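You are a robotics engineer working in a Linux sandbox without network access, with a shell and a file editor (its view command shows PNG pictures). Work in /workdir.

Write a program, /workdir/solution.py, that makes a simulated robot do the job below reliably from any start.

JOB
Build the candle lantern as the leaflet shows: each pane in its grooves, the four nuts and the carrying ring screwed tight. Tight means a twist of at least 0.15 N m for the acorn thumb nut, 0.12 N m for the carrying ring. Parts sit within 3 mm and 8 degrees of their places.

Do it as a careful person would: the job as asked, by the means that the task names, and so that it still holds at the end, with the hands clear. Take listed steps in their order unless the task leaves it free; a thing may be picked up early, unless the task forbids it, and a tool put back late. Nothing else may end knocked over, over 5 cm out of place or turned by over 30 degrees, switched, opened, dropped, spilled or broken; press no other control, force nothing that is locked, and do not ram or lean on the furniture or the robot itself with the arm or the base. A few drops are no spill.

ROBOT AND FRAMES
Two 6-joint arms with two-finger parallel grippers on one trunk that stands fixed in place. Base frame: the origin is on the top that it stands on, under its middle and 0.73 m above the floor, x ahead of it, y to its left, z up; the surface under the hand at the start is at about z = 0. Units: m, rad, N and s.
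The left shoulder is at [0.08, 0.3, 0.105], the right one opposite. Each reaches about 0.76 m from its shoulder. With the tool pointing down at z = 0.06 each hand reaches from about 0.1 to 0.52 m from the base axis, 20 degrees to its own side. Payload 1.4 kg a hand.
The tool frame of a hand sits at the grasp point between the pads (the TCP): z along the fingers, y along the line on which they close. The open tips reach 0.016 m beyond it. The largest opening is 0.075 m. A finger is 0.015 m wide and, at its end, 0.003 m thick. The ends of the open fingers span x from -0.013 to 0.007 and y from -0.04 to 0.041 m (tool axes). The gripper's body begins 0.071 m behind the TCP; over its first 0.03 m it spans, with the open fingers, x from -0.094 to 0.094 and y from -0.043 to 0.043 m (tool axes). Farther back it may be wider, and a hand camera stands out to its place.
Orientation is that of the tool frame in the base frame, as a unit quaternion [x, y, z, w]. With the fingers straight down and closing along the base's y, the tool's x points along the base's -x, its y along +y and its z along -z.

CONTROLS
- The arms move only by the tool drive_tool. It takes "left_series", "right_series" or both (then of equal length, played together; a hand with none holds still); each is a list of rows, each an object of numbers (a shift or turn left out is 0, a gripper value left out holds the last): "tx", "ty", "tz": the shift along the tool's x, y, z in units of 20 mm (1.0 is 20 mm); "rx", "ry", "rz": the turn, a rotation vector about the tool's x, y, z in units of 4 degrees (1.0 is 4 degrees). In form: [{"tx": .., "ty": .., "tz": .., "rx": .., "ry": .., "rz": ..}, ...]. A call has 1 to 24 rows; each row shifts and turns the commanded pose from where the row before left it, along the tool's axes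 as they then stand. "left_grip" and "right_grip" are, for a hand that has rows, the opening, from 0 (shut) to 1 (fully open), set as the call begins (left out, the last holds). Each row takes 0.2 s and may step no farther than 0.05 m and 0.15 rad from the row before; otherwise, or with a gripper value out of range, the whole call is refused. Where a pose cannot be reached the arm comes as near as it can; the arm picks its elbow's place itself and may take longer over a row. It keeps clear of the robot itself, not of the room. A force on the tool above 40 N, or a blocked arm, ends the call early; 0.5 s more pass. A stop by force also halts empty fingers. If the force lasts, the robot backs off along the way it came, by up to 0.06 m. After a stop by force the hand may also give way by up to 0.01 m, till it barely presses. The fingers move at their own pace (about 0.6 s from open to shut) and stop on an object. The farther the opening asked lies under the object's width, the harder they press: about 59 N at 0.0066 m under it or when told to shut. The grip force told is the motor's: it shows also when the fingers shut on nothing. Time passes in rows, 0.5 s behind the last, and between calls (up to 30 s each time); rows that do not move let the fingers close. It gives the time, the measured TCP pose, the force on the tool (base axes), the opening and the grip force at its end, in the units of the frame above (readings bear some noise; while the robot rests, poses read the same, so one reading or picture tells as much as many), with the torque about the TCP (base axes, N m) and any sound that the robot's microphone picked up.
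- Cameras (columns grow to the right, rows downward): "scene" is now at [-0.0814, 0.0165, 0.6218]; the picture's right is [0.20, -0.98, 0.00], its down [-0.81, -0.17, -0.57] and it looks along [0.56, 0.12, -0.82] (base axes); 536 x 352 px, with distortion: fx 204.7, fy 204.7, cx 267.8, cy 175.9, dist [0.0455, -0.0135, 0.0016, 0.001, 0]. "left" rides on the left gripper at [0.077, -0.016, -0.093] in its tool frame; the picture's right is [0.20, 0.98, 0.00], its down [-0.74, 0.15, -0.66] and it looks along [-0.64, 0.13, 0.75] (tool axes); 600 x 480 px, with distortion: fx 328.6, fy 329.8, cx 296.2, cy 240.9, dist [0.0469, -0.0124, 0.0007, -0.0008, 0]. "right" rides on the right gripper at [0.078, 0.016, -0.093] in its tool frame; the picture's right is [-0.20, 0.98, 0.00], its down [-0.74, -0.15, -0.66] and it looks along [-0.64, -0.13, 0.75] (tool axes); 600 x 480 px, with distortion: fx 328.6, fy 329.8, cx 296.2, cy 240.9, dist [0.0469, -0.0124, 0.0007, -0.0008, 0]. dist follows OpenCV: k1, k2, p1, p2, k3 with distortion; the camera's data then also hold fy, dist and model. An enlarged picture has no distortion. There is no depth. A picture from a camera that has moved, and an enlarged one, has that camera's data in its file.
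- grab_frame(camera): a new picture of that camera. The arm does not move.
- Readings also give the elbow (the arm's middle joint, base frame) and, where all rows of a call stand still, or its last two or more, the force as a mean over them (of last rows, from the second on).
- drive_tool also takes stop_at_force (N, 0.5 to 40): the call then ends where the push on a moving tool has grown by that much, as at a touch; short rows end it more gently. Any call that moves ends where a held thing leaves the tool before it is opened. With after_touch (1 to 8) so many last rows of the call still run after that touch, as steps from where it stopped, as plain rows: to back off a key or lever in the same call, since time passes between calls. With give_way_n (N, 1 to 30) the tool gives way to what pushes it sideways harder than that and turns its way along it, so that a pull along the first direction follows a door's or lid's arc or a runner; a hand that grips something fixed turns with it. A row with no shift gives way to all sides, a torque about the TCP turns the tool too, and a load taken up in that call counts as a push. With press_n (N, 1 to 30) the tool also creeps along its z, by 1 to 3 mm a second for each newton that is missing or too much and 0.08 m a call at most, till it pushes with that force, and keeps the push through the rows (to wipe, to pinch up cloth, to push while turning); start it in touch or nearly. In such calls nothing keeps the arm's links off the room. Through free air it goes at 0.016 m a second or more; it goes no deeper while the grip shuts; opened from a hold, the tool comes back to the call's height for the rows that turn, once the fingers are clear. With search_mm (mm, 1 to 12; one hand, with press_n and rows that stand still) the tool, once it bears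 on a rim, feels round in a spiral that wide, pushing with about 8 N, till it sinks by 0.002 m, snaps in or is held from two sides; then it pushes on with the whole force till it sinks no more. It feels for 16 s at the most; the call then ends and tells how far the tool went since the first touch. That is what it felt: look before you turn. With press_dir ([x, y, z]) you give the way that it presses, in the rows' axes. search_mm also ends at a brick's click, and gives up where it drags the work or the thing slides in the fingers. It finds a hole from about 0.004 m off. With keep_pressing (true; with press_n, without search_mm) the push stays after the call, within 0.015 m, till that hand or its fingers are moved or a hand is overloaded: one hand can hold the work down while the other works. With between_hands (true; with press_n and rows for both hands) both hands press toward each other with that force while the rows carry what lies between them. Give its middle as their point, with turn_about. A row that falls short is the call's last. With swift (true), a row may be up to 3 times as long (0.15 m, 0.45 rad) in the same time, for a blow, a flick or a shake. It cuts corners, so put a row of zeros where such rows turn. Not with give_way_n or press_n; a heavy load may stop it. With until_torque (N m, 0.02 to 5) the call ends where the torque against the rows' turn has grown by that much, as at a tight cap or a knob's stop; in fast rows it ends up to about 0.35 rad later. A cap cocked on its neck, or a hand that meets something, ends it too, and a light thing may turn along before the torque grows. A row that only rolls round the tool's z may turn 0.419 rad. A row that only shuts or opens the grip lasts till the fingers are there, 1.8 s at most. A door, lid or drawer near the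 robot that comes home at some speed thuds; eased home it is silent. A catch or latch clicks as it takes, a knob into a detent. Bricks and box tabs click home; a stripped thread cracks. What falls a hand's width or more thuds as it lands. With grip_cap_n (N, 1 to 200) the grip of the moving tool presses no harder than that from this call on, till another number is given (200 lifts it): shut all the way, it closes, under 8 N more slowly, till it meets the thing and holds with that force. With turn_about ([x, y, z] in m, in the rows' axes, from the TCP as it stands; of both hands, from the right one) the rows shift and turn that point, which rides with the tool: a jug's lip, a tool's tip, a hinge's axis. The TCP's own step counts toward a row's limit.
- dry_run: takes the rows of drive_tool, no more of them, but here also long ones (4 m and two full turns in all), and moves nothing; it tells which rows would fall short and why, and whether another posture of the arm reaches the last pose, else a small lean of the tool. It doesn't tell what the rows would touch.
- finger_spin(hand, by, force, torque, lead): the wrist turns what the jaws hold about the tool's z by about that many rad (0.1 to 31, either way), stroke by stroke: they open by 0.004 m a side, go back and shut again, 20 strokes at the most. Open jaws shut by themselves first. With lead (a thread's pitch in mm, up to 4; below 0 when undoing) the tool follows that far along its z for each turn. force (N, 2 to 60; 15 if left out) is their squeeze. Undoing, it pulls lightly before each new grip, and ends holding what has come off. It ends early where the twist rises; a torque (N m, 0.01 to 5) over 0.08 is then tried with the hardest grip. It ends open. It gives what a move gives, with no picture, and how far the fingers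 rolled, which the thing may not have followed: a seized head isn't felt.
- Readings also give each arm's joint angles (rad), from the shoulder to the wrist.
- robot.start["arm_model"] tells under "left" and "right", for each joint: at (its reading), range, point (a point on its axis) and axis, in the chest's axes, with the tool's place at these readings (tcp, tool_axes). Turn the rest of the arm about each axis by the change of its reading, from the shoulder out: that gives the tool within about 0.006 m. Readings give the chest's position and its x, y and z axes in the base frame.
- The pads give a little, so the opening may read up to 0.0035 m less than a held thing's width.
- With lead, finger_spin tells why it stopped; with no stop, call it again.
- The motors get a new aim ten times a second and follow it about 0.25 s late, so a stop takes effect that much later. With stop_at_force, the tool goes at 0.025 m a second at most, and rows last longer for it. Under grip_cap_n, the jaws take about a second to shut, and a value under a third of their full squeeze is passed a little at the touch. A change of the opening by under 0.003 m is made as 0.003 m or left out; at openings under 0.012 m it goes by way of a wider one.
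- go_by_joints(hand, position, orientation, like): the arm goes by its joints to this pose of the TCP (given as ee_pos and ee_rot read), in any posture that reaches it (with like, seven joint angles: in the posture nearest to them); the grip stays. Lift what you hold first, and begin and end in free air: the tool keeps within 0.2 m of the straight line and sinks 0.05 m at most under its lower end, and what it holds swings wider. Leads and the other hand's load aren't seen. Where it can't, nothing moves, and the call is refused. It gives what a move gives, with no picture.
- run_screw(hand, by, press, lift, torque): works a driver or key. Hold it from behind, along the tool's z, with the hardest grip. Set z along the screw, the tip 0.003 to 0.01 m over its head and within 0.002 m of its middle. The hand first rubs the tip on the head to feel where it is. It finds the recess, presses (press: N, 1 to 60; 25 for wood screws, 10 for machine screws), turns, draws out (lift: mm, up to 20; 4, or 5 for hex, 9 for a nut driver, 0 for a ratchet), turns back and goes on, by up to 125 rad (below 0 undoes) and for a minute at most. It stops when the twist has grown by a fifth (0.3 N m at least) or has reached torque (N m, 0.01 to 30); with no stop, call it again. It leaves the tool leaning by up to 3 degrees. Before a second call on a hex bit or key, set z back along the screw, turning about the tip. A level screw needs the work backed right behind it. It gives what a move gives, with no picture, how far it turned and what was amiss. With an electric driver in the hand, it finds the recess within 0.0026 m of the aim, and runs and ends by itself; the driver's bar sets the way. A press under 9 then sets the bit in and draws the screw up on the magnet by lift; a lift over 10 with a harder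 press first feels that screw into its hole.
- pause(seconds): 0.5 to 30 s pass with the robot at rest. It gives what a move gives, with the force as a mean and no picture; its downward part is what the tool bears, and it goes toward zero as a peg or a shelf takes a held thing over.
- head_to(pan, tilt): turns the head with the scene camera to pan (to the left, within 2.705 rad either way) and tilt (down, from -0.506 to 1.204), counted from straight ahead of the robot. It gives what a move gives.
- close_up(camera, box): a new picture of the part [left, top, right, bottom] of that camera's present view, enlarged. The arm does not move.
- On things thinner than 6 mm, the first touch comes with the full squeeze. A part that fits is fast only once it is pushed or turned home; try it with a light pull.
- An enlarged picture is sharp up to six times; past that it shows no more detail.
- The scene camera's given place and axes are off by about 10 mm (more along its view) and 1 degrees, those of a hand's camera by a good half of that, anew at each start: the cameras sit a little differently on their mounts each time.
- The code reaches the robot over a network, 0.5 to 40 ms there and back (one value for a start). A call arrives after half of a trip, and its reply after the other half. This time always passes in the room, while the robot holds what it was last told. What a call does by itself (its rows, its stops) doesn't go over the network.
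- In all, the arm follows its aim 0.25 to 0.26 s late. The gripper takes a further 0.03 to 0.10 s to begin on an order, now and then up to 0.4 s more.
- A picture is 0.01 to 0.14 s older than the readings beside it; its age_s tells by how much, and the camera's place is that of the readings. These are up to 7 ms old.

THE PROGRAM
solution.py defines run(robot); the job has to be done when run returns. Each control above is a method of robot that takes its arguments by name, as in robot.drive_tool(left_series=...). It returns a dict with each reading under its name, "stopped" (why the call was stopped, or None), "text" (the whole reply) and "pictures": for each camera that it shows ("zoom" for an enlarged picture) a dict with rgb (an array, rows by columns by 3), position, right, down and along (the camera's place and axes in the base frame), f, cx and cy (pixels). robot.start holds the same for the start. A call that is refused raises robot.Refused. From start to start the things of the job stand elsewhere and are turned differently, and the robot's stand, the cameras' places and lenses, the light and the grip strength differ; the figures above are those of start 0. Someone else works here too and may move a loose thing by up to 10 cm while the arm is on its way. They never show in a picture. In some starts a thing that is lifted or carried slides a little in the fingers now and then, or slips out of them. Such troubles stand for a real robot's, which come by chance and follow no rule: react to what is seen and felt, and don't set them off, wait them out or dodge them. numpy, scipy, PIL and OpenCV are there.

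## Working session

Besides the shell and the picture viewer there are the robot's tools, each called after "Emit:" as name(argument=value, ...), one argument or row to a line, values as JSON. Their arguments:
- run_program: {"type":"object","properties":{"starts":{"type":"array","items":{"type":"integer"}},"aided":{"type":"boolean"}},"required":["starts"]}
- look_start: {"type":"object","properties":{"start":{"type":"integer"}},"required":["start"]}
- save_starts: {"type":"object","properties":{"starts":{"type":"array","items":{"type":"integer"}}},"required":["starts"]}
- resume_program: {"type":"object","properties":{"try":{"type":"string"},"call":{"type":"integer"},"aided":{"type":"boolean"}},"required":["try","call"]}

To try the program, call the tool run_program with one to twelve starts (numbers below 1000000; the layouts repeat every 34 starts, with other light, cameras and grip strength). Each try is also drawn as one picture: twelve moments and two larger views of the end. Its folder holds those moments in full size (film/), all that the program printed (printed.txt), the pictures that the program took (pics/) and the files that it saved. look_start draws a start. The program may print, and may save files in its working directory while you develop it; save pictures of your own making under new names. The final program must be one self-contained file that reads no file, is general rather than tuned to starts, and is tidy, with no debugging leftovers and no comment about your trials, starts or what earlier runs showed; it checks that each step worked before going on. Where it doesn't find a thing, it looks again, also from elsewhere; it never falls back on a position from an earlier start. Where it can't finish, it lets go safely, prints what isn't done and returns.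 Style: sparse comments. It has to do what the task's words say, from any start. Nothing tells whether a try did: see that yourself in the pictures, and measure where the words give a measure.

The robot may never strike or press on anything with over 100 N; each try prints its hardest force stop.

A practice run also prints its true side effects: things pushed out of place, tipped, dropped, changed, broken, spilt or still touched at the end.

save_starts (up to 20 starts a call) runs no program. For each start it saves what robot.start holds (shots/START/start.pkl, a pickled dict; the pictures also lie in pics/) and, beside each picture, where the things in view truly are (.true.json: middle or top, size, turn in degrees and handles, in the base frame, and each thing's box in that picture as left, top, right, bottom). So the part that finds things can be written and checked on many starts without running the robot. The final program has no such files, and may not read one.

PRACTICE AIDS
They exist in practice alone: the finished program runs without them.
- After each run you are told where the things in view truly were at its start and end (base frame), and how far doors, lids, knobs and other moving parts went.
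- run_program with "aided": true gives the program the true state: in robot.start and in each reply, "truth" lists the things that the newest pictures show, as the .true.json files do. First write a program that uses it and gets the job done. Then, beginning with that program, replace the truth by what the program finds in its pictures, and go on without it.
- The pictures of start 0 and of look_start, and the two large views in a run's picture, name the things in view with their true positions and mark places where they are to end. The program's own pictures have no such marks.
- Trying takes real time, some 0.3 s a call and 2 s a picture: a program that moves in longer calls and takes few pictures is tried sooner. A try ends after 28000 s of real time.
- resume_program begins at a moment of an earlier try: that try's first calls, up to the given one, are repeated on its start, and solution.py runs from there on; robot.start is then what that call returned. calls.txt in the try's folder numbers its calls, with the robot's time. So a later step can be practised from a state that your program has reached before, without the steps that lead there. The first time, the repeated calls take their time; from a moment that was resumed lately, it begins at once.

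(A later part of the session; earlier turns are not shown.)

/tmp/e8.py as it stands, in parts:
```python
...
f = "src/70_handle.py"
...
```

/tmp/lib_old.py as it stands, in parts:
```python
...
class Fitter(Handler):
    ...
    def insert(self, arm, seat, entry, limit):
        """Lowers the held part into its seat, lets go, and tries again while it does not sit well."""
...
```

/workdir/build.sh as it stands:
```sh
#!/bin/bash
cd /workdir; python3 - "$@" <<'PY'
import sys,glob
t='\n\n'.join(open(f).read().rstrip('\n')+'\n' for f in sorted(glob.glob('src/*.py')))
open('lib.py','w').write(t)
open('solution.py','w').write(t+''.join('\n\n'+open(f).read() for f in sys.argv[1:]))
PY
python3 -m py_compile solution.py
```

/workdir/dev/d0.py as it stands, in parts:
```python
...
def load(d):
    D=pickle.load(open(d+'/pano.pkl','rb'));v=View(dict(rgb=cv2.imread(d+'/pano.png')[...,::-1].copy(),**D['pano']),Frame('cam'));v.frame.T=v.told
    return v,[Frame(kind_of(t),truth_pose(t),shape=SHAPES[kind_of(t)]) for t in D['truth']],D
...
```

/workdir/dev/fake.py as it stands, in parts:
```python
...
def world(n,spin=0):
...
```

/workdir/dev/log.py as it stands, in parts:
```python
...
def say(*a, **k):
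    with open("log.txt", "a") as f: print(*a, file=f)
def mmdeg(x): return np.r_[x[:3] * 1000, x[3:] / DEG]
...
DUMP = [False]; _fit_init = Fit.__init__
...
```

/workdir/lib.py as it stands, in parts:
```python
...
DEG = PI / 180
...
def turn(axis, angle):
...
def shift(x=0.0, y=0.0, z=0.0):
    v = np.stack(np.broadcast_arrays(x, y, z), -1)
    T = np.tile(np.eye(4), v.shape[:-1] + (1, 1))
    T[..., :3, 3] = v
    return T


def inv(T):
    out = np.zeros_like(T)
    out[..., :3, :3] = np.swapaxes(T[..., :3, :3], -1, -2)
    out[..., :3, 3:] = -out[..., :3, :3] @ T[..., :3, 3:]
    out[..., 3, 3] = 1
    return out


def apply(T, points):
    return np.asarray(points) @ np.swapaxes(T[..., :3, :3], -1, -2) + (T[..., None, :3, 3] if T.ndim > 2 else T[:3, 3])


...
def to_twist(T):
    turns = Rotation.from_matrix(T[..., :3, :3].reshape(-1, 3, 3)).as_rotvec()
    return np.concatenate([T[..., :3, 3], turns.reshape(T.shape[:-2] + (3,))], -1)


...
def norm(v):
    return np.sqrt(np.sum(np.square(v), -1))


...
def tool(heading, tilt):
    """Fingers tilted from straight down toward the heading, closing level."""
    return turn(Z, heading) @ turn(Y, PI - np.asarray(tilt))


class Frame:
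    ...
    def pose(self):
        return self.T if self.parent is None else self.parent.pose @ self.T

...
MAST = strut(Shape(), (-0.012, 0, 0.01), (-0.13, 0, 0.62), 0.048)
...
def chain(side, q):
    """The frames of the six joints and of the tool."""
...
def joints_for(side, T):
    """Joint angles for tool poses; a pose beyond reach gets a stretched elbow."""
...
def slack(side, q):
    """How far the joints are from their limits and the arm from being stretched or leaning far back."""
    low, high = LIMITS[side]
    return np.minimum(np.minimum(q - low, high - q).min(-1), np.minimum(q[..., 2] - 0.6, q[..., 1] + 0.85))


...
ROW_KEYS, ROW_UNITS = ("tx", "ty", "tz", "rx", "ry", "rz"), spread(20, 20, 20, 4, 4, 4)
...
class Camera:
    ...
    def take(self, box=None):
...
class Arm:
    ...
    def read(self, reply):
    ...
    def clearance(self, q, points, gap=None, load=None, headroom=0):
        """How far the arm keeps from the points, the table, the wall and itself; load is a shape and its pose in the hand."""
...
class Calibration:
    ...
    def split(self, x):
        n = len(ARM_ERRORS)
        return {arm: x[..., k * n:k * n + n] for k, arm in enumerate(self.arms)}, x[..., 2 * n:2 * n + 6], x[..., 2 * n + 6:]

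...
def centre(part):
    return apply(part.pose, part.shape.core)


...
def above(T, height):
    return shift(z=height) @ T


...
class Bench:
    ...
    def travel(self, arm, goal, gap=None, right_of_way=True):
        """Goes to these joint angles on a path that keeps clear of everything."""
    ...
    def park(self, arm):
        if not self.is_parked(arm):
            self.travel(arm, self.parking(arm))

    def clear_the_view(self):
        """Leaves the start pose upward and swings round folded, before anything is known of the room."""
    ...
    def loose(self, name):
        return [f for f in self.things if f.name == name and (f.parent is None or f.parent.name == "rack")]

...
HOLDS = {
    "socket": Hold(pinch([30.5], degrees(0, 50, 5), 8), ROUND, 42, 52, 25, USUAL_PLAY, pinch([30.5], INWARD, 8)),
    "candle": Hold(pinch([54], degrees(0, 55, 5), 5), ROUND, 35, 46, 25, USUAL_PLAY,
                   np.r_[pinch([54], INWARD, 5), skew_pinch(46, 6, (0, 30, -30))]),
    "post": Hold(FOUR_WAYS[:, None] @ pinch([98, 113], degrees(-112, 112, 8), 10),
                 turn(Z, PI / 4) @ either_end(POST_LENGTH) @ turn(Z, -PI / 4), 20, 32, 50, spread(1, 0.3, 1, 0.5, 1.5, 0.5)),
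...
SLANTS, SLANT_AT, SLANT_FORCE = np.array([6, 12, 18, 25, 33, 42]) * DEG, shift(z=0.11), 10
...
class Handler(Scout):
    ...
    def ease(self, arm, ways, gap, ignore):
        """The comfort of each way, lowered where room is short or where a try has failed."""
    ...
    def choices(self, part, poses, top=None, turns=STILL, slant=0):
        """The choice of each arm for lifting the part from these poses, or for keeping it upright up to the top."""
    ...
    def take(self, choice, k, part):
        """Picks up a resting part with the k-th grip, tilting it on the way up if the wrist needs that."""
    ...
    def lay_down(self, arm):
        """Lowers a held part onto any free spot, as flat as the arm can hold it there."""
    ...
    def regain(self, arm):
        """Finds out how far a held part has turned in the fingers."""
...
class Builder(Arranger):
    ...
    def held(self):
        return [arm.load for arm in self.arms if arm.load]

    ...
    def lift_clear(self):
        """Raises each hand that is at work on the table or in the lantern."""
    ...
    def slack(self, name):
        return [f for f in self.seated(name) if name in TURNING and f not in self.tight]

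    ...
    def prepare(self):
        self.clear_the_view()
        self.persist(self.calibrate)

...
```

```bash
cd /workdir && cat runs/035_start10/printed.txt | cut -c1-300 | head; wc -l runs/035_start10/calls.txt; python3 - <<'E'
import pickle,collections,re
for r in('034','035'):
    D=pickle.load(open(f'/workdir/runs/{r}_start10/dry.pkl','rb'))
    print(type(D),len(D)); print(D[0] if isinstance(D,list) else list(D.items())[0]); print(D[5])
E
grep -l "dry.pkl" dev/*.py; ls -la runs/035_start10 | head -20
```

```text
508 runs/035_start10/calls.txt
<class 'list'> 150
(array([-0.68760854,  0.04995541,  1.73907128,  0.44424144,  0.13947392,
        1.0875199 ]), array([[ 0.29477091, -0.30584807,  1.99159829,  0.48625203, -0.73243297,
        -1.24215277],
       [ 0.32068471, -0.28623329,  1.99792217,  0.44753293, -0.71096901,
        -1.22280935],
       [ 0.34536339, -0.26514557,  2.00242433,  0.41048854, -0.69036212,
        -1.20504409],
       [ 0.36886522, -0.24270513,  2.00515072,  0.3750262 , -0.67059853,
        -1.1886814 ],
       [ 0.39124824, -0.2190249 ,  2.00614086,  0.34107635, -0.65165823,
        -1.17356928],
       [ 0.41256958, -0.19421122,  2.00542915,  0.3085881 , -0.6335167 ,
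        -1.15957582],
       [ 0.43288497, -0.16836423,  2.0030459 ,  0.27752557, -0.61614638,
        -1.14658617],
       [ 0.45224832, -0.14157814,  1.99901819,  0.24786461, -0.59951775,
        -1.13449999],
       [ 0.4707115 , -0.11394131,  1.99337045,  0.21959016, -0.58360016,
        -1.12322939],
       [ 0.48832408, -0.0855363 ,  1.98612495,  0.19269395, -0.56836254,
        -1.11269711],
       [ 0.50513333, -0.05643979,  1.97730203,  0.16717266, -0.55377387,
        -1.10283501],
       [ 0.5211841 , -0.02672253,  1.96692031,  0.14302635, -0.53980357,
        -1.09358286],
       [ 0.53651886,  0.00355077,  1.95499666,  0.12025731, -0.52642178,
        -1.08488721],
       [ 0.55117773,  0.0343215 ,  1.94154619,  0.09886907, -0.51359955,
        -1.07670052],
       [ 0.56519852,  0.06553727,  1.92658205,  0.07886573, -0.50130898,
        -1.06898038],
       [ 0.57861685,  0.09715189,  1.91011522,  0.06025149, -0.48952331,
        -1.06168887],
       [ 0.59146619,  0.12912549,  1.89215419,  0.04303036, -0.47821696,
        -1.05479197]]), 'every row is in reach')
(array([-0.67350069,  0.25410852,  1.96199431, -0.49977619,  0.64103346,
        1.46959768]), array([[-0.19611875, -0.46811283,  2.60649727, -0.37566103, -0.91420236,
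         1.60657476],
       [-0.1598689 , -0.43437139,  2.59657832, -0.40794547, -0.87858872,
         1.61740663],
       [-0.12564099, -0.39976138,  2.58481269, -0.4379295 , -0.84491284,
         1.62681212],
       [-0.09334419, -0.36451835,  2.57129426, -0.46573143, -0.81309951,
         1.63505419],
       [-0.06288147, -0.32884673,  2.55610448, -0.49142721, -0.78306368,
         1.64233519],
       [-0.03415284, -0.29292132,  2.5393164 , -0.51506948, -0.75471472,
         1.64881332],
       [-0.0070579 , -0.256889  ,  2.52099696, -0.53669973, -0.72795962,
         1.65461395],
       [ 0.0185023 , -0.2208706 ,  2.50120822, -0.5563558 , -0.70270538,
         1.65983776],
       [ 0.04262386, -0.18496309,  2.48000798, -0.57407615, -0.6788607 ,
         1.66456646],
       [ 0.0653991 , -0.14924188,  2.45744995, -0.58990202, -0.65633723,
         1.66886708],
       [ 0.08691593, -0.11376328,  2.43358373, -0.60387822, -0.63505032,
         1.67279508],
       [ 0.10725747, -0.07856685,  2.40845466, -0.61605299, -0.61491956,
         1.67639678],
       [ 0.12650194, -0.04367765,  2.38210363, -0.62647739, -0.59586903,
         1.67971113],
       [ 0.14472259, -0.00910837,  2.35456686, -0.63520441, -0.5778274 ,
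         1.68277114],
       [ 0.16198783,  0.0251388 ,  2.32587572, -0.64228799, -0.56072794,
         1.68560494],
       [ 0.17836136,  0.05907049,  2.29605652, -0.64778198, -0.54450835,
         1.68823669],
       [ 0.19390239,  0.09270072,  2.26513036, -0.65173927, -0.52911066,
         1.69068722]]), 'every row is in reach')
<class 'list'> 500
(array([2.20346142, 0.30204302, 1.19032591, 0.91179993, 0.00403299,
       0.00390448]), array([[1.12014586, 0.25033535, 1.66674409, 0.51275973, 0.63565648,
        0.60282296],
       [1.12014586, 0.2551121 , 1.70066817, 0.4740589 , 0.63565648,
        0.60282296],
       [1.12014586, 0.26132401, 1.7329596 , 0.43555557, 0.63565648,
        0.60282296],
       [1.12014586, 0.26895369, 1.76366693, 0.39721856, 0.63565648,
        0.60282296],
       [1.12014586, 0.27798663, 1.79282832, 0.35902422, 0.63565648,
        0.60282296],
       [1.12014586, 0.28841013, 1.82047308, 0.32095597, 0.63565648,
        0.60282296],
       [1.12014586, 0.30021232, 1.84662298, 0.28300387, 0.63565648,
        0.60282296],
       [1.12014586, 0.31338136, 1.87129337, 0.24516444, 0.63565648,
        0.60282296],
       [1.12014586, 0.32790459, 1.89449412, 0.20744046, 0.63565648,
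        0.60282296],
       [1.12014586, 0.34376792, 1.91623042, 0.16984083, 0.63565648,
        0.60282296],
       [1.12014586, 0.36095511, 1.93650359, 0.13238047, 0.63565648,
        0.60282296],
       [1.12014586, 0.37944727, 1.95531169, 0.09508021, 0.63565648,
        0.60282296],
       [1.12014586, 0.39922232, 1.97265021, 0.05796664, 0.63565648,
        0.60282296]]), 'every row is in reach')
(array([2.20346142, 0.30204302, 1.19032591, 0.91179993, 0.00403299,
       0.00390448]), array([[ 0.16023273, -0.12909128,  1.8922922 ,  1.4659279 , -0.13750607,
         1.00130916],
       [ 0.16023273, -0.13015711,  1.93287664,  1.4264093 , -0.13750607,
         1.00130916],
       [ 0.16023273, -0.12971317,  1.972143  ,  1.386699  , -0.13750607,
         1.00130916],
       [ 0.16023273, -0.12773404,  2.01013019,  1.34673267, -0.13750607,
         1.00130916],
       [ 0.16023273, -0.12418806,  2.0468669 ,  1.30644998, -0.13750607,
         1.00130916],
       [ 0.16023273, -0.11903819,  2.0823726 ,  1.26579441, -0.13750607,
         1.00130916],
       [ 0.16023273, -0.11224276,  2.11665833,  1.22471326, -0.13750607,
         1.00130916],
       [ 0.16023273, -0.10375632,  2.14972726,  1.18315789, -0.13750607,
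         1.00130916],
       [ 0.16023273, -0.09353054,  2.18157528,  1.14108409, -0.13750607,
         1.00130916],
       [ 0.16023273, -0.08151523,  2.21219136,  1.09845269, -0.13750607,
         1.00130916],
       [ 0.16023273, -0.06765952,  2.24155799,  1.05523035, -0.13750607,
         1.00130916],
       [ 0.16023273, -0.05191319,  2.26965148,  1.01139053, -0.13750607,
         1.00130916],
       [ 0.16023273, -0.03422822,  2.29644236,  0.96691468, -0.13750607,
         1.00130916]]), 'every row is in reach')
dev/c1.py
dev/g1.py
total 1840
drwxr-xr-x   4 agent agent    4096 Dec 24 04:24 .
drwxr-xr-x 113 agent agent    4096 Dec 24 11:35 ..
-rw-r--r--   1 agent agent    9563 Jan  1  1970 calls.txt
-rw-r--r--   1 agent agent  374691 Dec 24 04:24 dry.pkl
drwxr-xr-x   2 agent agent    4096 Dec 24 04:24 film
-rw-r--r--   1 agent agent 1374352 Jan  1  1970 film.png
drwxr-xr-x   2 agent agent    4096 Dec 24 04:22 pics
-rw-r--r--   1 agent agent       0 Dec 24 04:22 printed.txt
-rw-r--r--   1 agent agent  100881 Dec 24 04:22 solution.py
```

```bash
cd /workdir && cat dev/g1.py | cut -c1-250; python3 - <<'E'
import pickle,collections,re
D=pickle.load(open(f'/workdir/runs/035_start10/dry.pkl','rb'))
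print(collections.Counter(re.sub(r'\d+(\.\d+)?','#',d[-1])[:200] for d in D).most_common(6))
E
```

```text
from util import *
import re
D=pickle.load(open('runs/035_start10/dry.pkl','rb'))
B=[];OK=[]
for ql,path,text in D:
    path=np.array(path);T=chain(-1,path)[-1]
    m=re.search(r'\(row (\d+): ([^;]*); short by ([\d.]+) m',text)
    if not m:OK.append(T);continue
    k=int(m[1])-12
    if k<1 or 'body' not in m[2]:continue
    B.append(above(T[k],float(m[3])));OK.append(T[:k])
B=np.array(B);OK=np.concatenate(OK);pickle.dump((B,OK),open('/tmp/fence.pkl','wb'));print(len(B),len(OK))
P=inv(SHOULDER[-1])
def boxd(b,p):
    b=np.array(b).reshape(3,2)*MM;return norm(np.maximum(np.maximum(b[:,0]-p,p-b[:,1]),0))
for T in B[::2]:
    out=[]
    for (G,sh,_),n in zip(gripper(-1,P@T,.075),'hff'):
        p=apply(G,sh.cloud);out+=[boxd((-45,50,-48,48,-105,35),p).min()*1000,boxd((-38,38,-112,112,-105,-100),p).min()*1000]
    print(np.round((P@T)[:3,3]*1000).astype(int),'tilt',int(np.arccos(-T[2,2])/DEG),np.round([out[0],out[1],min(out[2],out[4]),min(out[3],out[5])]).astype(int))
[('every row is in reach', 352), ("right hand would fall short: row #, #, #, #, # (row #: the arm would meet the robot's body; short by # m and # rad; no clear posture reaches the last pose from here; it does with the tool turned by [-", 10), ("right hand would fall short: row #, #, #, #, # (row #: the arm would meet the robot's body; short by # m and # rad; no clear posture reaches the last pose from here)", 10), ("right hand would fall short: row #, #, #, #, #, #, #, #, #, #, #, #, #, # (row #: the arm would meet the robot's body; short by # m and # rad; no clear posture reaches the last pose from here)", 8), ("right hand would fall short: row #, #, #, #, #, #, # (row #: the arm would meet the robot's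 body; short by # m and # rad; no clear posture reaches the last pose from here)", 8), ("right hand would fall short: row #, #, #, #, #, #, #, #, #, #, #, #, # (row #: the arm would meet the robot's body; short by # m and # rad; no clear posture reaches the last pose from here)", 8)]
```

```bash
cd /workdir && sed -n '/^@guarded/,$p' runs/035_start10/solution.py | tail -45 | cut -c1-220; python3 dev/g1.py | head -50
```

```text
@guarded
def run(robot):
    b = Bench(robot); rng = np.random.default_rng(0); b.clear_the_view()
    L, R = b.arms; data = []
    def rows(arm, qs):
        poses = np.r_[[arm.hand.pose], chain(arm.side, qs)[-1]]
        return [dict(zip(ROW_KEYS, (t / ROW_UNITS).tolist())) for t in to_twist(inv(poses[:-1]) @ poses[1:])]
    b.travel(R, np.array([0.7, 0, 1.3, 1.2, 0, 0]))
    while len(data) < 500:
        x, y, z, h, tilt = rng.uniform((0.0, -0.35, 0.0, -3.14, -0.3), (0.36, 0.35, 0.03, 3.14, 1.0))
        way = above(shift(x, y, z) @ tool(h, tilt), np.linspace(0.12, 0, 13))
        qr = joints_for(-1, way)
        if slack(-1, qr).min() < 0.05 or abs(np.diff(qr, axis=0)).max() > 0.5: continue
        t = np.linspace(0, 1, 12)[1:, None]
        try: r = robot.r.dry_run(right_series=rows(R, np.r_[R.q + t * (qr[0] - R.q), qr]))
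        except robot.Refused as e: say("refused", e); continue
        data.append((L.q, qr, r["text"]))
    pickle.dump(data, open("dry.pkl", "wb"))
113 5420
[ 52 290 -66] tilt 9 [189 167 175 140]
[-56 206  17] tilt 3 [121 197 118 121]
[  0 227 -49] tilt 25 [122 128 104  86]
[ 92 564 -63] tilt 41 [368 310 459 408]
[ 47 352 -87] tilt 15 [255 216 232 188]
[-29 466 -29] tilt 20 [307 276 347 311]
[  5 279  33] tilt 10 [199 237 172 172]
[ 64 434 -55] tilt 50 [238 180 316 270]
[138 -31  -3] tilt 21 [  7 142  52 120]
[-19 286 -38] tilt 45 [150 111 155 135]
[-44 493 -33] tilt 56 [370 313 364 316]
[ 49 137 -36] tilt 2 [ 45 135  22  48]
[-39 404 -75] tilt 18 [263 218 284 235]
[143  41 -86] tilt 7 [32 73 10 49]
[-44 157 -96] tilt 17 [41 70 59 23]
[ 91 157 -61] tilt 13 [  0 102  94  57]
[ 49 269   1] tilt 14 [179 187 155 144]
[ 67 125 -38] tilt 0 [ 35 133  15  46]
[ 40 381   3] tilt 50 [197 168 251 237]
[-31 236  12] tilt 9 [149 197 127 130]
[  9 162 -54] tilt 3 [  5 120  90  48]
[145 173 -45] tilt 46 [ 29  44  97 119]
[122   8 -40] tilt 7 [  8 134   7  65]
[-49 136 -73] tilt 2 [29 98 61 14]
[ 10 146 -51] tilt 15 [ 45 116  29  33]
[ 69 360 -44] tilt 14 [247 210 225 185]
[123  11 -32] tilt 0 [ 29 145   6  68]
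[  5 337  -1] tilt 45 [132 127 229 219]
[ 45  93 -10] tilt 11 [ 20 155  18  73]
[ 24 539 -31] tilt 47 [332 279 426 380]
[-40 510  -2] tilt 57 [320 270 381 343]
[ 96 161  -4] tilt 30 [  0 122  86 104]
[-39 411 -67] tilt 56 [251 190 274 220]
[137 341 -48] tilt 52 [214 162 217 186]
[-10 265 -35] tilt 13 [141 140 119 114]
[ 81 267  -8] tilt 47 [167 158 146 149]
[144   2  -1] tilt 16 [ 21 156  58 125]
[ -7 217 -85] tilt 14 [ 55  76 107  73]
[90 44 12] tilt 10 [ 46 181  29 102]
[  1 217 -38] tilt 8 [ 95 161 145  95]
[-13 150 -28] tilt 19 [ 59 136  36  55]
[103 110 -23] tilt 8 [ 14 147  65  67]
[ 95 524 -54] tilt 50 [352 292 395 345]
[-16 115 -17] tilt 11 [ 19 151   1  66]
[135 -37 -23] tilt 49 [  0  59   2 102]
[ 14 309 -18] tilt 25 [175 172 186 176]
[ -9 394 -85] tilt 18 [218 175 286 236]
[139 -27 -20] tilt 6 [ 19 143   0  89]
[-58 103 -35] tilt 21 [  0 110   0  56]
```

```bash
cd /workdir && cat > dev/z1.py <<'E'
def probe(b, robot):
    rng = np.random.default_rng(0); b.clear_the_view(); L, R = b.arms; data = []
    def rows(arm, qs):
        poses = np.r_[[chain(arm.side, arm.aim)[-1]], chain(arm.side, qs)[-1]]
        return [dict(zip(ROW_KEYS, (t / ROW_UNITS).tolist())) for t in to_twist(inv(poses[:-1]) @ poses[1:])]
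    b.travel(R, np.array([0.7, 0.1, 1.3, 1.4, 0, 0]))
    T0 = chain(-1, R.q)[-1]; up = [dict(tz=-0.5)] * 10
    for rs in (up, [dict(tz=0.5)] * 10):
        r = robot.drive_tool(right_series=rs); R.read(r); print(r["text"].split("\n")[0][:150], [l for l in r["text"].split("\n") if "reach" in l], r["clock"], mmdeg(to_twist(inv(T0) @ chain(-1, R.q)[-1])), R.q)
    R.aim = R.q
    for gap in (0.075, 0.03):
      b.travel(R, np.array([0.7, 0, 1.3, 1.2, 0, 0]), gap); n = len(data)
      while len(data) < n + 450:
        x, y, z, h, tilt = rng.uniform((-0.06, -0.42, 0.012, -3.14, -0.15), (0.2, -0.1, 0.07, 3.14, 1.0))
        a = rng.uniform(-1.2, 2.4); d = np.array([np.cos(a), np.sin(a), 0]) if rng.random() < 0.5 else np.array([0, 0, 1.0])
        way = shift(*np.outer(d, np.linspace(0.06, 0, 13))) @ shift(x, y, z) @ tool(h, tilt)
        qr = joints_for(-1, way)
        if slack(-1, qr).min() < 0.05 or abs(np.diff(qr, axis=0)).max() > 0.5: continue
        c = R.clearance(qr[[0, -1]], apply(b.mast.pose, MAST.cloud), gap)
        if c[0] < 0.012 or c[1] > -0.004 or R.clearance(qr[[-1]], np.zeros((0, 3)), gap)[0] > -0.004: continue
        top = joints_for(-1, above(way[0], 0.08))
        if slack(-1, top) < 0.03: top = qr[0]
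        t = np.linspace(0, 1, 11)[1:, None]
        try: r = robot.r.dry_run(right_series=rows(R, np.r_[R.aim + t * (top - R.aim), [top], qr]))
        except robot.Refused as e: say("refused", e); continue
        data.append((gap, qr, r["text"]))
    pickle.dump(data, open("dry.pkl", "wb"))

@guarded
def run(robot):
    DUMP[0] = False; BAD[0] = 99
    b = Builder(robot)
    if round(robot.start["pictures"]["scene"]["f"]) == 238: return probe(b, robot)
    b.prepare(); DUMP[0] = True; hold = HOLDS["pane"]
    panes = sorted(b.loose("pane"), key=lambda f: norm(f.pose[:2, 3] - (0.06, -0.3)))
    for part, least in zip(panes, (25, 18, 12, 6)):
        try:
            for slant in SLANTS[SLANTS > (least - 1) * DEG]:
                leans = SLANT_AT @ turn(X, np.array([slant, -slant])) @ inv(SLANT_AT)
                c = b.choices(part, (part.pose @ hold.symmetry[:, None] @ leans).reshape(-1, 4, 4), slant=slant)[1]
                if c.ease.max() > 0.3: break
            else: print("none"); continue
            arm = b.take(c, c.ease.argmax(), part); g = arm.gap
            b.regain(arm); print("slant", round(slant / DEG), round(g * 1000, 1), mmdeg(to_twist(arm.grasp.T)))
            b.lay_down(arm); b.park(arm)
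        except b.troubles as t:
            print("trouble", t); b.lift_clear()
            if b.held(): break
    b.park(b.right); b.head.take()
E
./build.sh dev/log.py dev/z1.py; cat > /tmp/t.py <<'E'
import sys;sys.path.insert(0,'/workdir/dev')
from fake import *
for n in (25,24,31):
    b=world(n);hold=HOLDS['pane']
    panes = sorted(b.loose("pane"), key=lambda f: norm(f.pose[:2, 3] - (0.06, -0.3)))
    for part, least in zip(panes, (25, 18, 12, 6)):
        for slant in SLANTS[SLANTS > (least - 1) * DEG]:
            leans = SLANT_AT @ turn(X, np.array([slant, -slant])) @ inv(SLANT_AT)
            c = b.choices(part, (part.pose @ hold.symmetry[:, None] @ leans).reshape(-1, 4, 4), slant=slant)[1]
            if c.ease.max() > 0.3: break
        else: print("none"); continue
        arm=b.take(c,c.ease.argmax(),part);b.lay_down(arm);b.park(arm);print(n,round(slant/DEG),centre(part),OUT[-1])
E
python3 /tmp/t.py
```

```text
25 25 [ 0.45 -0.45  0.03] /25
25 18 [ 0.3  -0.45  0.02] /18
25 12 [ 0.22 -0.22  0.04] /12
25 6 [0.51 0.34 0.03] /6
24 25 [ 0.43 -0.32  0.02] /25
24 33 [ 0.34 -0.51  0.03] /33
24 33 [ 0.2  -0.42  0.04] /33
24 42 [0.28 0.26 0.03] /42
31 25 [ 0.54 -0.46  0.02] /25
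31 18 [ 0.39 -0.41  0.02] /18
31 12 [ 0.22 -0.39  0.04] /12
31 6 [0.34 0.01 0.03] /6
```

Emit:
run_program(
  starts=[10,25,24,31],
)

```text
start 10: the program ran to its end; ended at 122 s after 912 calls; force stops 0; side effects: none; picture: runs/046_start10/film.png
truly, at the start (base frame, m): lantern base middle [0.268, -0.002, 0.079], turned -8.0 degrees; candle socket middle [0.192, 0.197, 0.018], turned -44.0 degrees; wax candle middle [0.294, -0.186, 0.032], turned -51.0 degrees; grooved corner post middle [0.424, 0.173, 0.01], turned -105.0 degrees; amber pane middle [0.39, -0.264, 0.067], turned -129.0 degrees; grooved corner post middle [0.338, 0.228, 0.01], turned -93.0 degrees; amber pane middle [0.427, -0.294, 0.067], turned -129.0 degrees; grooved corner post middle [0.277, 0.311, 0.01], turned -91.0 degrees; amber pane middle [0.455, -0.317, 0.067], turned -129.0 degrees; grooved corner post middle [0.231, 0.391, 0.01], turned -121.0 degrees; amber pane middle [0.488, -0.343, 0.067], turned -129.0 degrees; lantern roof middle [0.442, 0.009, 0.037], turned -169.0 degrees; acorn thumb nut middle [0.501, -0.128, 0.015], turned -146.0 degrees; acorn thumb nut middle [0.23, -0.118, 0.015], turned -79.0 degrees; acorn thumb nut middle [0.555, -0.136, 0.015], turned 123.0 degrees; acorn thumb nut middle [0.351, -0.111, 0.015], turned 69.0 degrees
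truly, at the end (base frame, m): lantern base middle [0.268, -0.002, 0.079], turned -8.0 degrees; candle socket middle [0.192, 0.197, 0.018], turned -44.0 degrees; wax candle middle [0.294, -0.186, 0.032], turned -51.0 degrees; grooved corner post middle [0.424, 0.173, 0.01], turned -105.0 degrees; amber pane middle [0.39, -0.264, 0.067], turned -129.0 degrees; grooved corner post middle [0.338, 0.228, 0.01], turned -93.0 degrees; amber pane middle [0.427, -0.294, 0.067], turned -129.0 degrees; grooved corner post middle [0.277, 0.311, 0.01], turned -91.0 degrees; amber pane middle [0.455, -0.317, 0.067], turned -129.0 degrees; grooved corner post middle [0.231, 0.391, 0.01], turned -121.0 degrees; amber pane middle [0.488, -0.343, 0.067], turned -129.0 degrees; lantern roof middle [0.442, 0.009, 0.037], turned -169.0 degrees; acorn thumb nut middle [0.501, -0.128, 0.015], turned -146.0 degrees; acorn thumb nut middle [0.23, -0.118, 0.015], turned -79.0 degrees; acorn thumb nut middle [0.555, -0.136, 0.015], turned 123.0 degrees; acorn thumb nut middle [0.351, -0.111, 0.015], turned 69.0 degrees
clock: 24.6 ['right hand out of reach, approached as far as the arm can: row 4 (row 4: joint 4 at its end (1 is at the shoulder); short by 0.007 m and 0.0 rad)'] 24.6 [ -3.95   0.4  -31.69   0.02  -1.46  -0.09] [ 0.7   0.11  1.15  1.51 -0.    0.  ]
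clock: 27.2 [] 27.2 [ 0.15  0.25 66.34  0.02 -0.47 -0.15] [ 0.7   0.11  1.55  1.13 -0.    0.  ]

start 25: the program ran to its end; ended at 194 s after 100 calls; force stops 0; side effects: none; picture: runs/046_start25/film.png
truly, at the start (base frame, m): lantern base middle [0.308, -0.007, 0.079], turned -90.0 degrees; candle socket middle [0.206, 0.182, 0.018], turned -9.0 degrees; wax candle middle [0.148, -0.059, 0.032], turned -86.0 degrees; grooved corner post middle [0.347, 0.259, 0.01], turned -90.0 degrees; amber pane middle [0.39, -0.29, 0.067], turned -83.0 degrees; grooved corner post middle [0.285, 0.296, 0.01], turned -89.0 degrees; amber pane middle [0.437, -0.284, 0.067], turned -83.0 degrees; grooved corner post middle [0.435, 0.352, 0.01], turned -67.0 degrees; amber pane middle [0.474, -0.279, 0.067], turned -83.0 degrees; grooved corner post middle [0.245, 0.376, 0.01], turned -101.0 degrees; amber pane middle [0.515, -0.274, 0.067], turned -83.0 degrees; lantern roof middle [0.464, 0.112, 0.037], turned -91.0 degrees; acorn thumb nut middle [0.2, 0.042, 0.015], turned -84.0 degrees; acorn thumb nut middle [0.497, -0.062, 0.015], turned 71.0 degrees; acorn thumb nut middle [0.316, 0.191, 0.015], turned -30.0 degrees; acorn thumb nut middle [0.271, -0.252, 0.015], turned 133.0 degrees
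truly, at the end (base frame, m): lantern base middle [0.308, -0.007, 0.079], turned -90.0 degrees; candle socket middle [0.206, 0.182, 0.018], turned -9.0 degrees; wax candle middle [0.148, -0.059, 0.032], turned -86.0 degrees; grooved corner post middle [0.347, 0.259, 0.01], turned -90.0 degrees; amber pane middle [0.312, -0.279, 0.092], turned -78.0 degrees; grooved corner post middle [0.285, 0.296, 0.01], turned -89.0 degrees; amber pane middle [0.353, -0.272, 0.084], turned -78.0 degrees; grooved corner post middle [0.435, 0.352, 0.01], turned -67.0 degrees; amber pane middle [0.393, -0.262, 0.077], turned -78.0 degrees; grooved corner post middle [0.245, 0.376, 0.01], turned -101.0 degrees; amber pane middle [0.433, -0.253, 0.07], turned -78.0 degrees; lantern roof middle [0.464, 0.112, 0.037], turned -91.0 degrees; acorn thumb nut middle [0.2, 0.042, 0.015], turned -84.0 degrees; acorn thumb nut middle [0.497, -0.062, 0.015], turned 71.0 degrees; acorn thumb nut middle [0.316, 0.191, 0.015], turned -30.0 degrees; acorn thumb nut middle [0.271, -0.252, 0.015], turned 133.0 degrees
trouble the pane slipped out of the fingers
trouble the pane is not where it was
trouble the pane was missed by the fingers
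trouble the pane is not where it was

start 24: the program ran to its end; ended at 193 s after 100 calls; force stops 0; side effects: none; picture: runs/046_start24/film.png
truly, at the start (base frame, m): lantern base middle [0.338, -0.131, 0.079], turned -50.0 degrees; candle socket middle [0.04, 0.151, 0.018], turned 111.0 degrees; wax candle middle [0.162, -0.122, 0.032], turned 122.0 degrees; grooved corner post middle [0.268, 0.09, 0.01], turned -40.0 degrees; amber pane middle [0.578, -0.306, 0.067], turned -78.0 degrees; grooved corner post middle [0.136, 0.05, 0.01], turned -67.0 degrees; amber pane middle [0.624, -0.297, 0.067], turned -78.0 degrees; grooved corner post middle [0.201, 0.222, 0.01], turned -36.0 degrees; amber pane middle [0.66, -0.289, 0.067], turned -78.0 degrees; grooved corner post middle [0.092, 0.102, 0.01], turned -39.0 degrees; amber pane middle [0.701, -0.28, 0.067], turned -78.0 degrees; lantern roof middle [0.408, 0.043, 0.037], turned -37.0 degrees; acorn thumb nut middle [0.493, -0.252, 0.015], turned 58.0 degrees; acorn thumb nut middle [0.284, -0.281, 0.015], turned 38.0 degrees; acorn thumb nut middle [0.133, -0.07, 0.015], turned -104.0 degrees; acorn thumb nut middle [0.239, -0.012, 0.015], turned 139.0 degrees
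truly, at the end (base frame, m): lantern base middle [0.338, -0.131, 0.079], turned -50.0 degrees; candle socket middle [0.04, 0.151, 0.018], turned 111.0 degrees; wax candle middle [0.162, -0.122, 0.032], turned 122.0 degrees; grooved corner post middle [0.268, 0.09, 0.01], turned -40.0 degrees; amber pane middle [0.667, -0.469, 0.002], turned 115.0 degrees; grooved corner post middle [0.136, 0.05, 0.01], turned -67.0 degrees; amber pane middle [0.481, -0.343, 0.002], turned 45.0 degrees; grooved corner post middle [0.201, 0.222, 0.01], turned -36.0 degrees; amber pane middle [0.452, -0.43, 0.004], turned 80.0 degrees; grooved corner post middle [0.092, 0.102, 0.01], turned -39.0 degrees; amber pane middle [0.5, -0.45, 0.006], turned 83.0 degrees; lantern roof middle [0.408, 0.043, 0.037], turned -37.0 degrees; acorn thumb nut middle [0.493, -0.252, 0.015], turned 58.0 degrees; acorn thumb nut middle [0.284, -0.281, 0.015], turned 38.0 degrees; acorn thumb nut middle [0.133, -0.07, 0.015], turned -104.0 degrees; acorn thumb nut middle [0.239, -0.012, 0.015], turned 139.0 degrees
slant 25 3.6 [-0.22  0.21 -3.19 -3.63  1.97 -1.31]
trouble the right arm was stopped in row 5 (right hand): the held thing left the tool; the commanded pose is now the measured one
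trouble the pane is not where it was
none
none

start 31: the program ran to its end; ended at 236 s after 120 calls; force stops 0; side effects: none; picture: runs/046_start31/film.png
truly, at the start (base frame, m): lantern base middle [0.157, -0.12, 0.079], turned -86.0 degrees; candle socket middle [0.159, 0.039, 0.018], turned 151.0 degrees; wax candle middle [0.142, 0.302, 0.032], turned -106.0 degrees; grooved corner post middle [0.313, 0.251, 0.01], turned -78.0 degrees; amber pane middle [0.411, -0.188, 0.067], turned -91.0 degrees; grooved corner post middle [0.324, 0.318, 0.01], turned -95.0 degrees; amber pane middle [0.459, -0.189, 0.067], turned -91.0 degrees; grooved corner post middle [0.333, 0.369, 0.01], turned -92.0 degrees; amber pane middle [0.495, -0.19, 0.067], turned -91.0 degrees; grooved corner post middle [0.278, 0.462, 0.01], turned -94.0 degrees; amber pane middle [0.537, -0.191, 0.067], turned -91.0 degrees; lantern roof middle [0.462, 0.087, 0.037], turned -90.0 degrees; acorn thumb nut middle [0.38, -0.295, 0.015], turned -156.0 degrees; acorn thumb nut middle [0.291, 0.17, 0.015], turned -178.0 degrees; acorn thumb nut middle [0.31, 0.121, 0.015], turned -82.0 degrees; acorn thumb nut middle [0.277, -0.105, 0.015], turned -59.0 degrees
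truly, at the end (base frame, m): lantern base middle [0.157, -0.12, 0.079], turned -86.0 degrees; candle socket middle [0.159, 0.039, 0.018], turned 151.0 degrees; wax candle middle [0.142, 0.302, 0.032], turned -106.0 degrees; grooved corner post middle [0.313, 0.251, 0.01], turned -78.0 degrees; amber pane middle [0.412, -0.187, 0.067], turned -92.0 degrees; grooved corner post middle [0.324, 0.318, 0.01], turned -95.0 degrees; amber pane middle [0.456, -0.189, 0.068], turned -92.0 degrees; grooved corner post middle [0.333, 0.369, 0.01], turned -92.0 degrees; amber pane middle [0.567, -0.467, 0.002], turned -43.0 degrees; grooved corner post middle [0.278, 0.462, 0.01], turned -94.0 degrees; amber pane middle [0.383, -0.389, 0.002], turned 170.0 degrees; lantern roof middle [0.462, 0.087, 0.037], turned -90.0 degrees; acorn thumb nut middle [0.38, -0.295, 0.015], turned -156.0 degrees; acorn thumb nut middle [0.291, 0.17, 0.015], turned -178.0 degrees; acorn thumb nut middle [0.31, 0.121, 0.015], turned -82.0 degrees; acorn thumb nut middle [0.277, -0.105, 0.015], turned -59.0 degrees
trouble the pane slipped out of the fingers
none
slant 12 2.3 [ 0.24  0.1  -1.07  0.04  0.24  0.41]
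slant 6 2.9 [ 0.21 -0.36 -0.68 -0.04  0.04  0.35]
```

```bash
cd /workdir; wc -l src/*.py dev/*.py | tail -60; ls runs | tail -20; cat build.sh; cat tools/fake.sh
```

```text
    17 dev/e3.py
    10 dev/f1.py
    34 dev/f2.py
    97 dev/fake.py
    20 dev/g1.py
    36 dev/g2.py
     6 dev/g3.py
    11 dev/h1.py
     9 dev/h2.py
    12 dev/h3.py
    22 dev/inject.py
  2441 dev/keep_040.py
    22 dev/lay.py
     4 dev/lay2.py
    77 dev/log.py
    23 dev/p1.py
    39 dev/p2.py
    10 dev/p3.py
    19 dev/p4.py
    17 dev/p5.py
    22 dev/p6.py
    33 dev/p7.py
    15 dev/p8.py
    17 dev/p9.py
    18 dev/r1.py
     6 dev/r2.py
     8 dev/r3.py
     6 dev/r4.py
    12 dev/r5.py
    14 dev/s1.py
    15 dev/s2.py
    36 dev/s3.py
    15 dev/s4.py
    10 dev/s5.py
    24 dev/t1.py
    18 dev/t2.py
    51 dev/util.py
    13 dev/v1.py
    14 dev/v2.py
    13 dev/v3.py
     9 dev/w0.py
    19 dev/w1.py
    33 dev/w2.py
    40 dev/x1.py
    17 dev/x2.py
    19 dev/x3.py
    13 dev/y1.py
    13 dev/y10.py
    12 dev/y11.py
    23 dev/y12.py
    10 dev/y2.py
    15 dev/y3.py
    15 dev/y4.py
    34 dev/y5.py
    17 dev/y6.py
    15 dev/y7.py
    13 dev/y8.py
    18 dev/y9.py
    49 dev/z1.py
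  6668 total
043_start48
043_start49
043_start51
043_start53
044_start20
044_start21
044_start22
044_start23
044_start24
044_start25
044_start26
044_start27
044_start28
044_start29
044_start30
044_start31
046_start10
046_start24
046_start25
046_start31
#!/bin/bash
cd /workdir; python3 - "$@" <<'PY'
import sys,glob
t='\n\n'.join(open(f).read().rstrip('\n')+'\n' for f in sorted(glob.glob('src/*.py')))
open('lib.py','w').write(t)
open('solution.py','w').write(t+''.join('\n\n'+open(f).read() for f in sys.argv[1:]))
PY
python3 -m py_compile solution.py
#!/bin/bash
# fake.sh starts... : kinematic dry runs on two CPUs
cd /workdir; a=();b=();i=0; for s in "$@"; do if ((i%2)); then a+=($s); else b+=($s); fi; i=$((i+1)); done
(timeout 570 python3 dev/fake.py ${a[@]} > /tmp/f1.txt 2>&1 & timeout 570 python3 dev/fake.py ${b[@]} > /tmp/f2.txt 2>&1; wait); cat /tmp/f1.txt /tmp/f2.txt | cut -c1-${CUT:-700}
```

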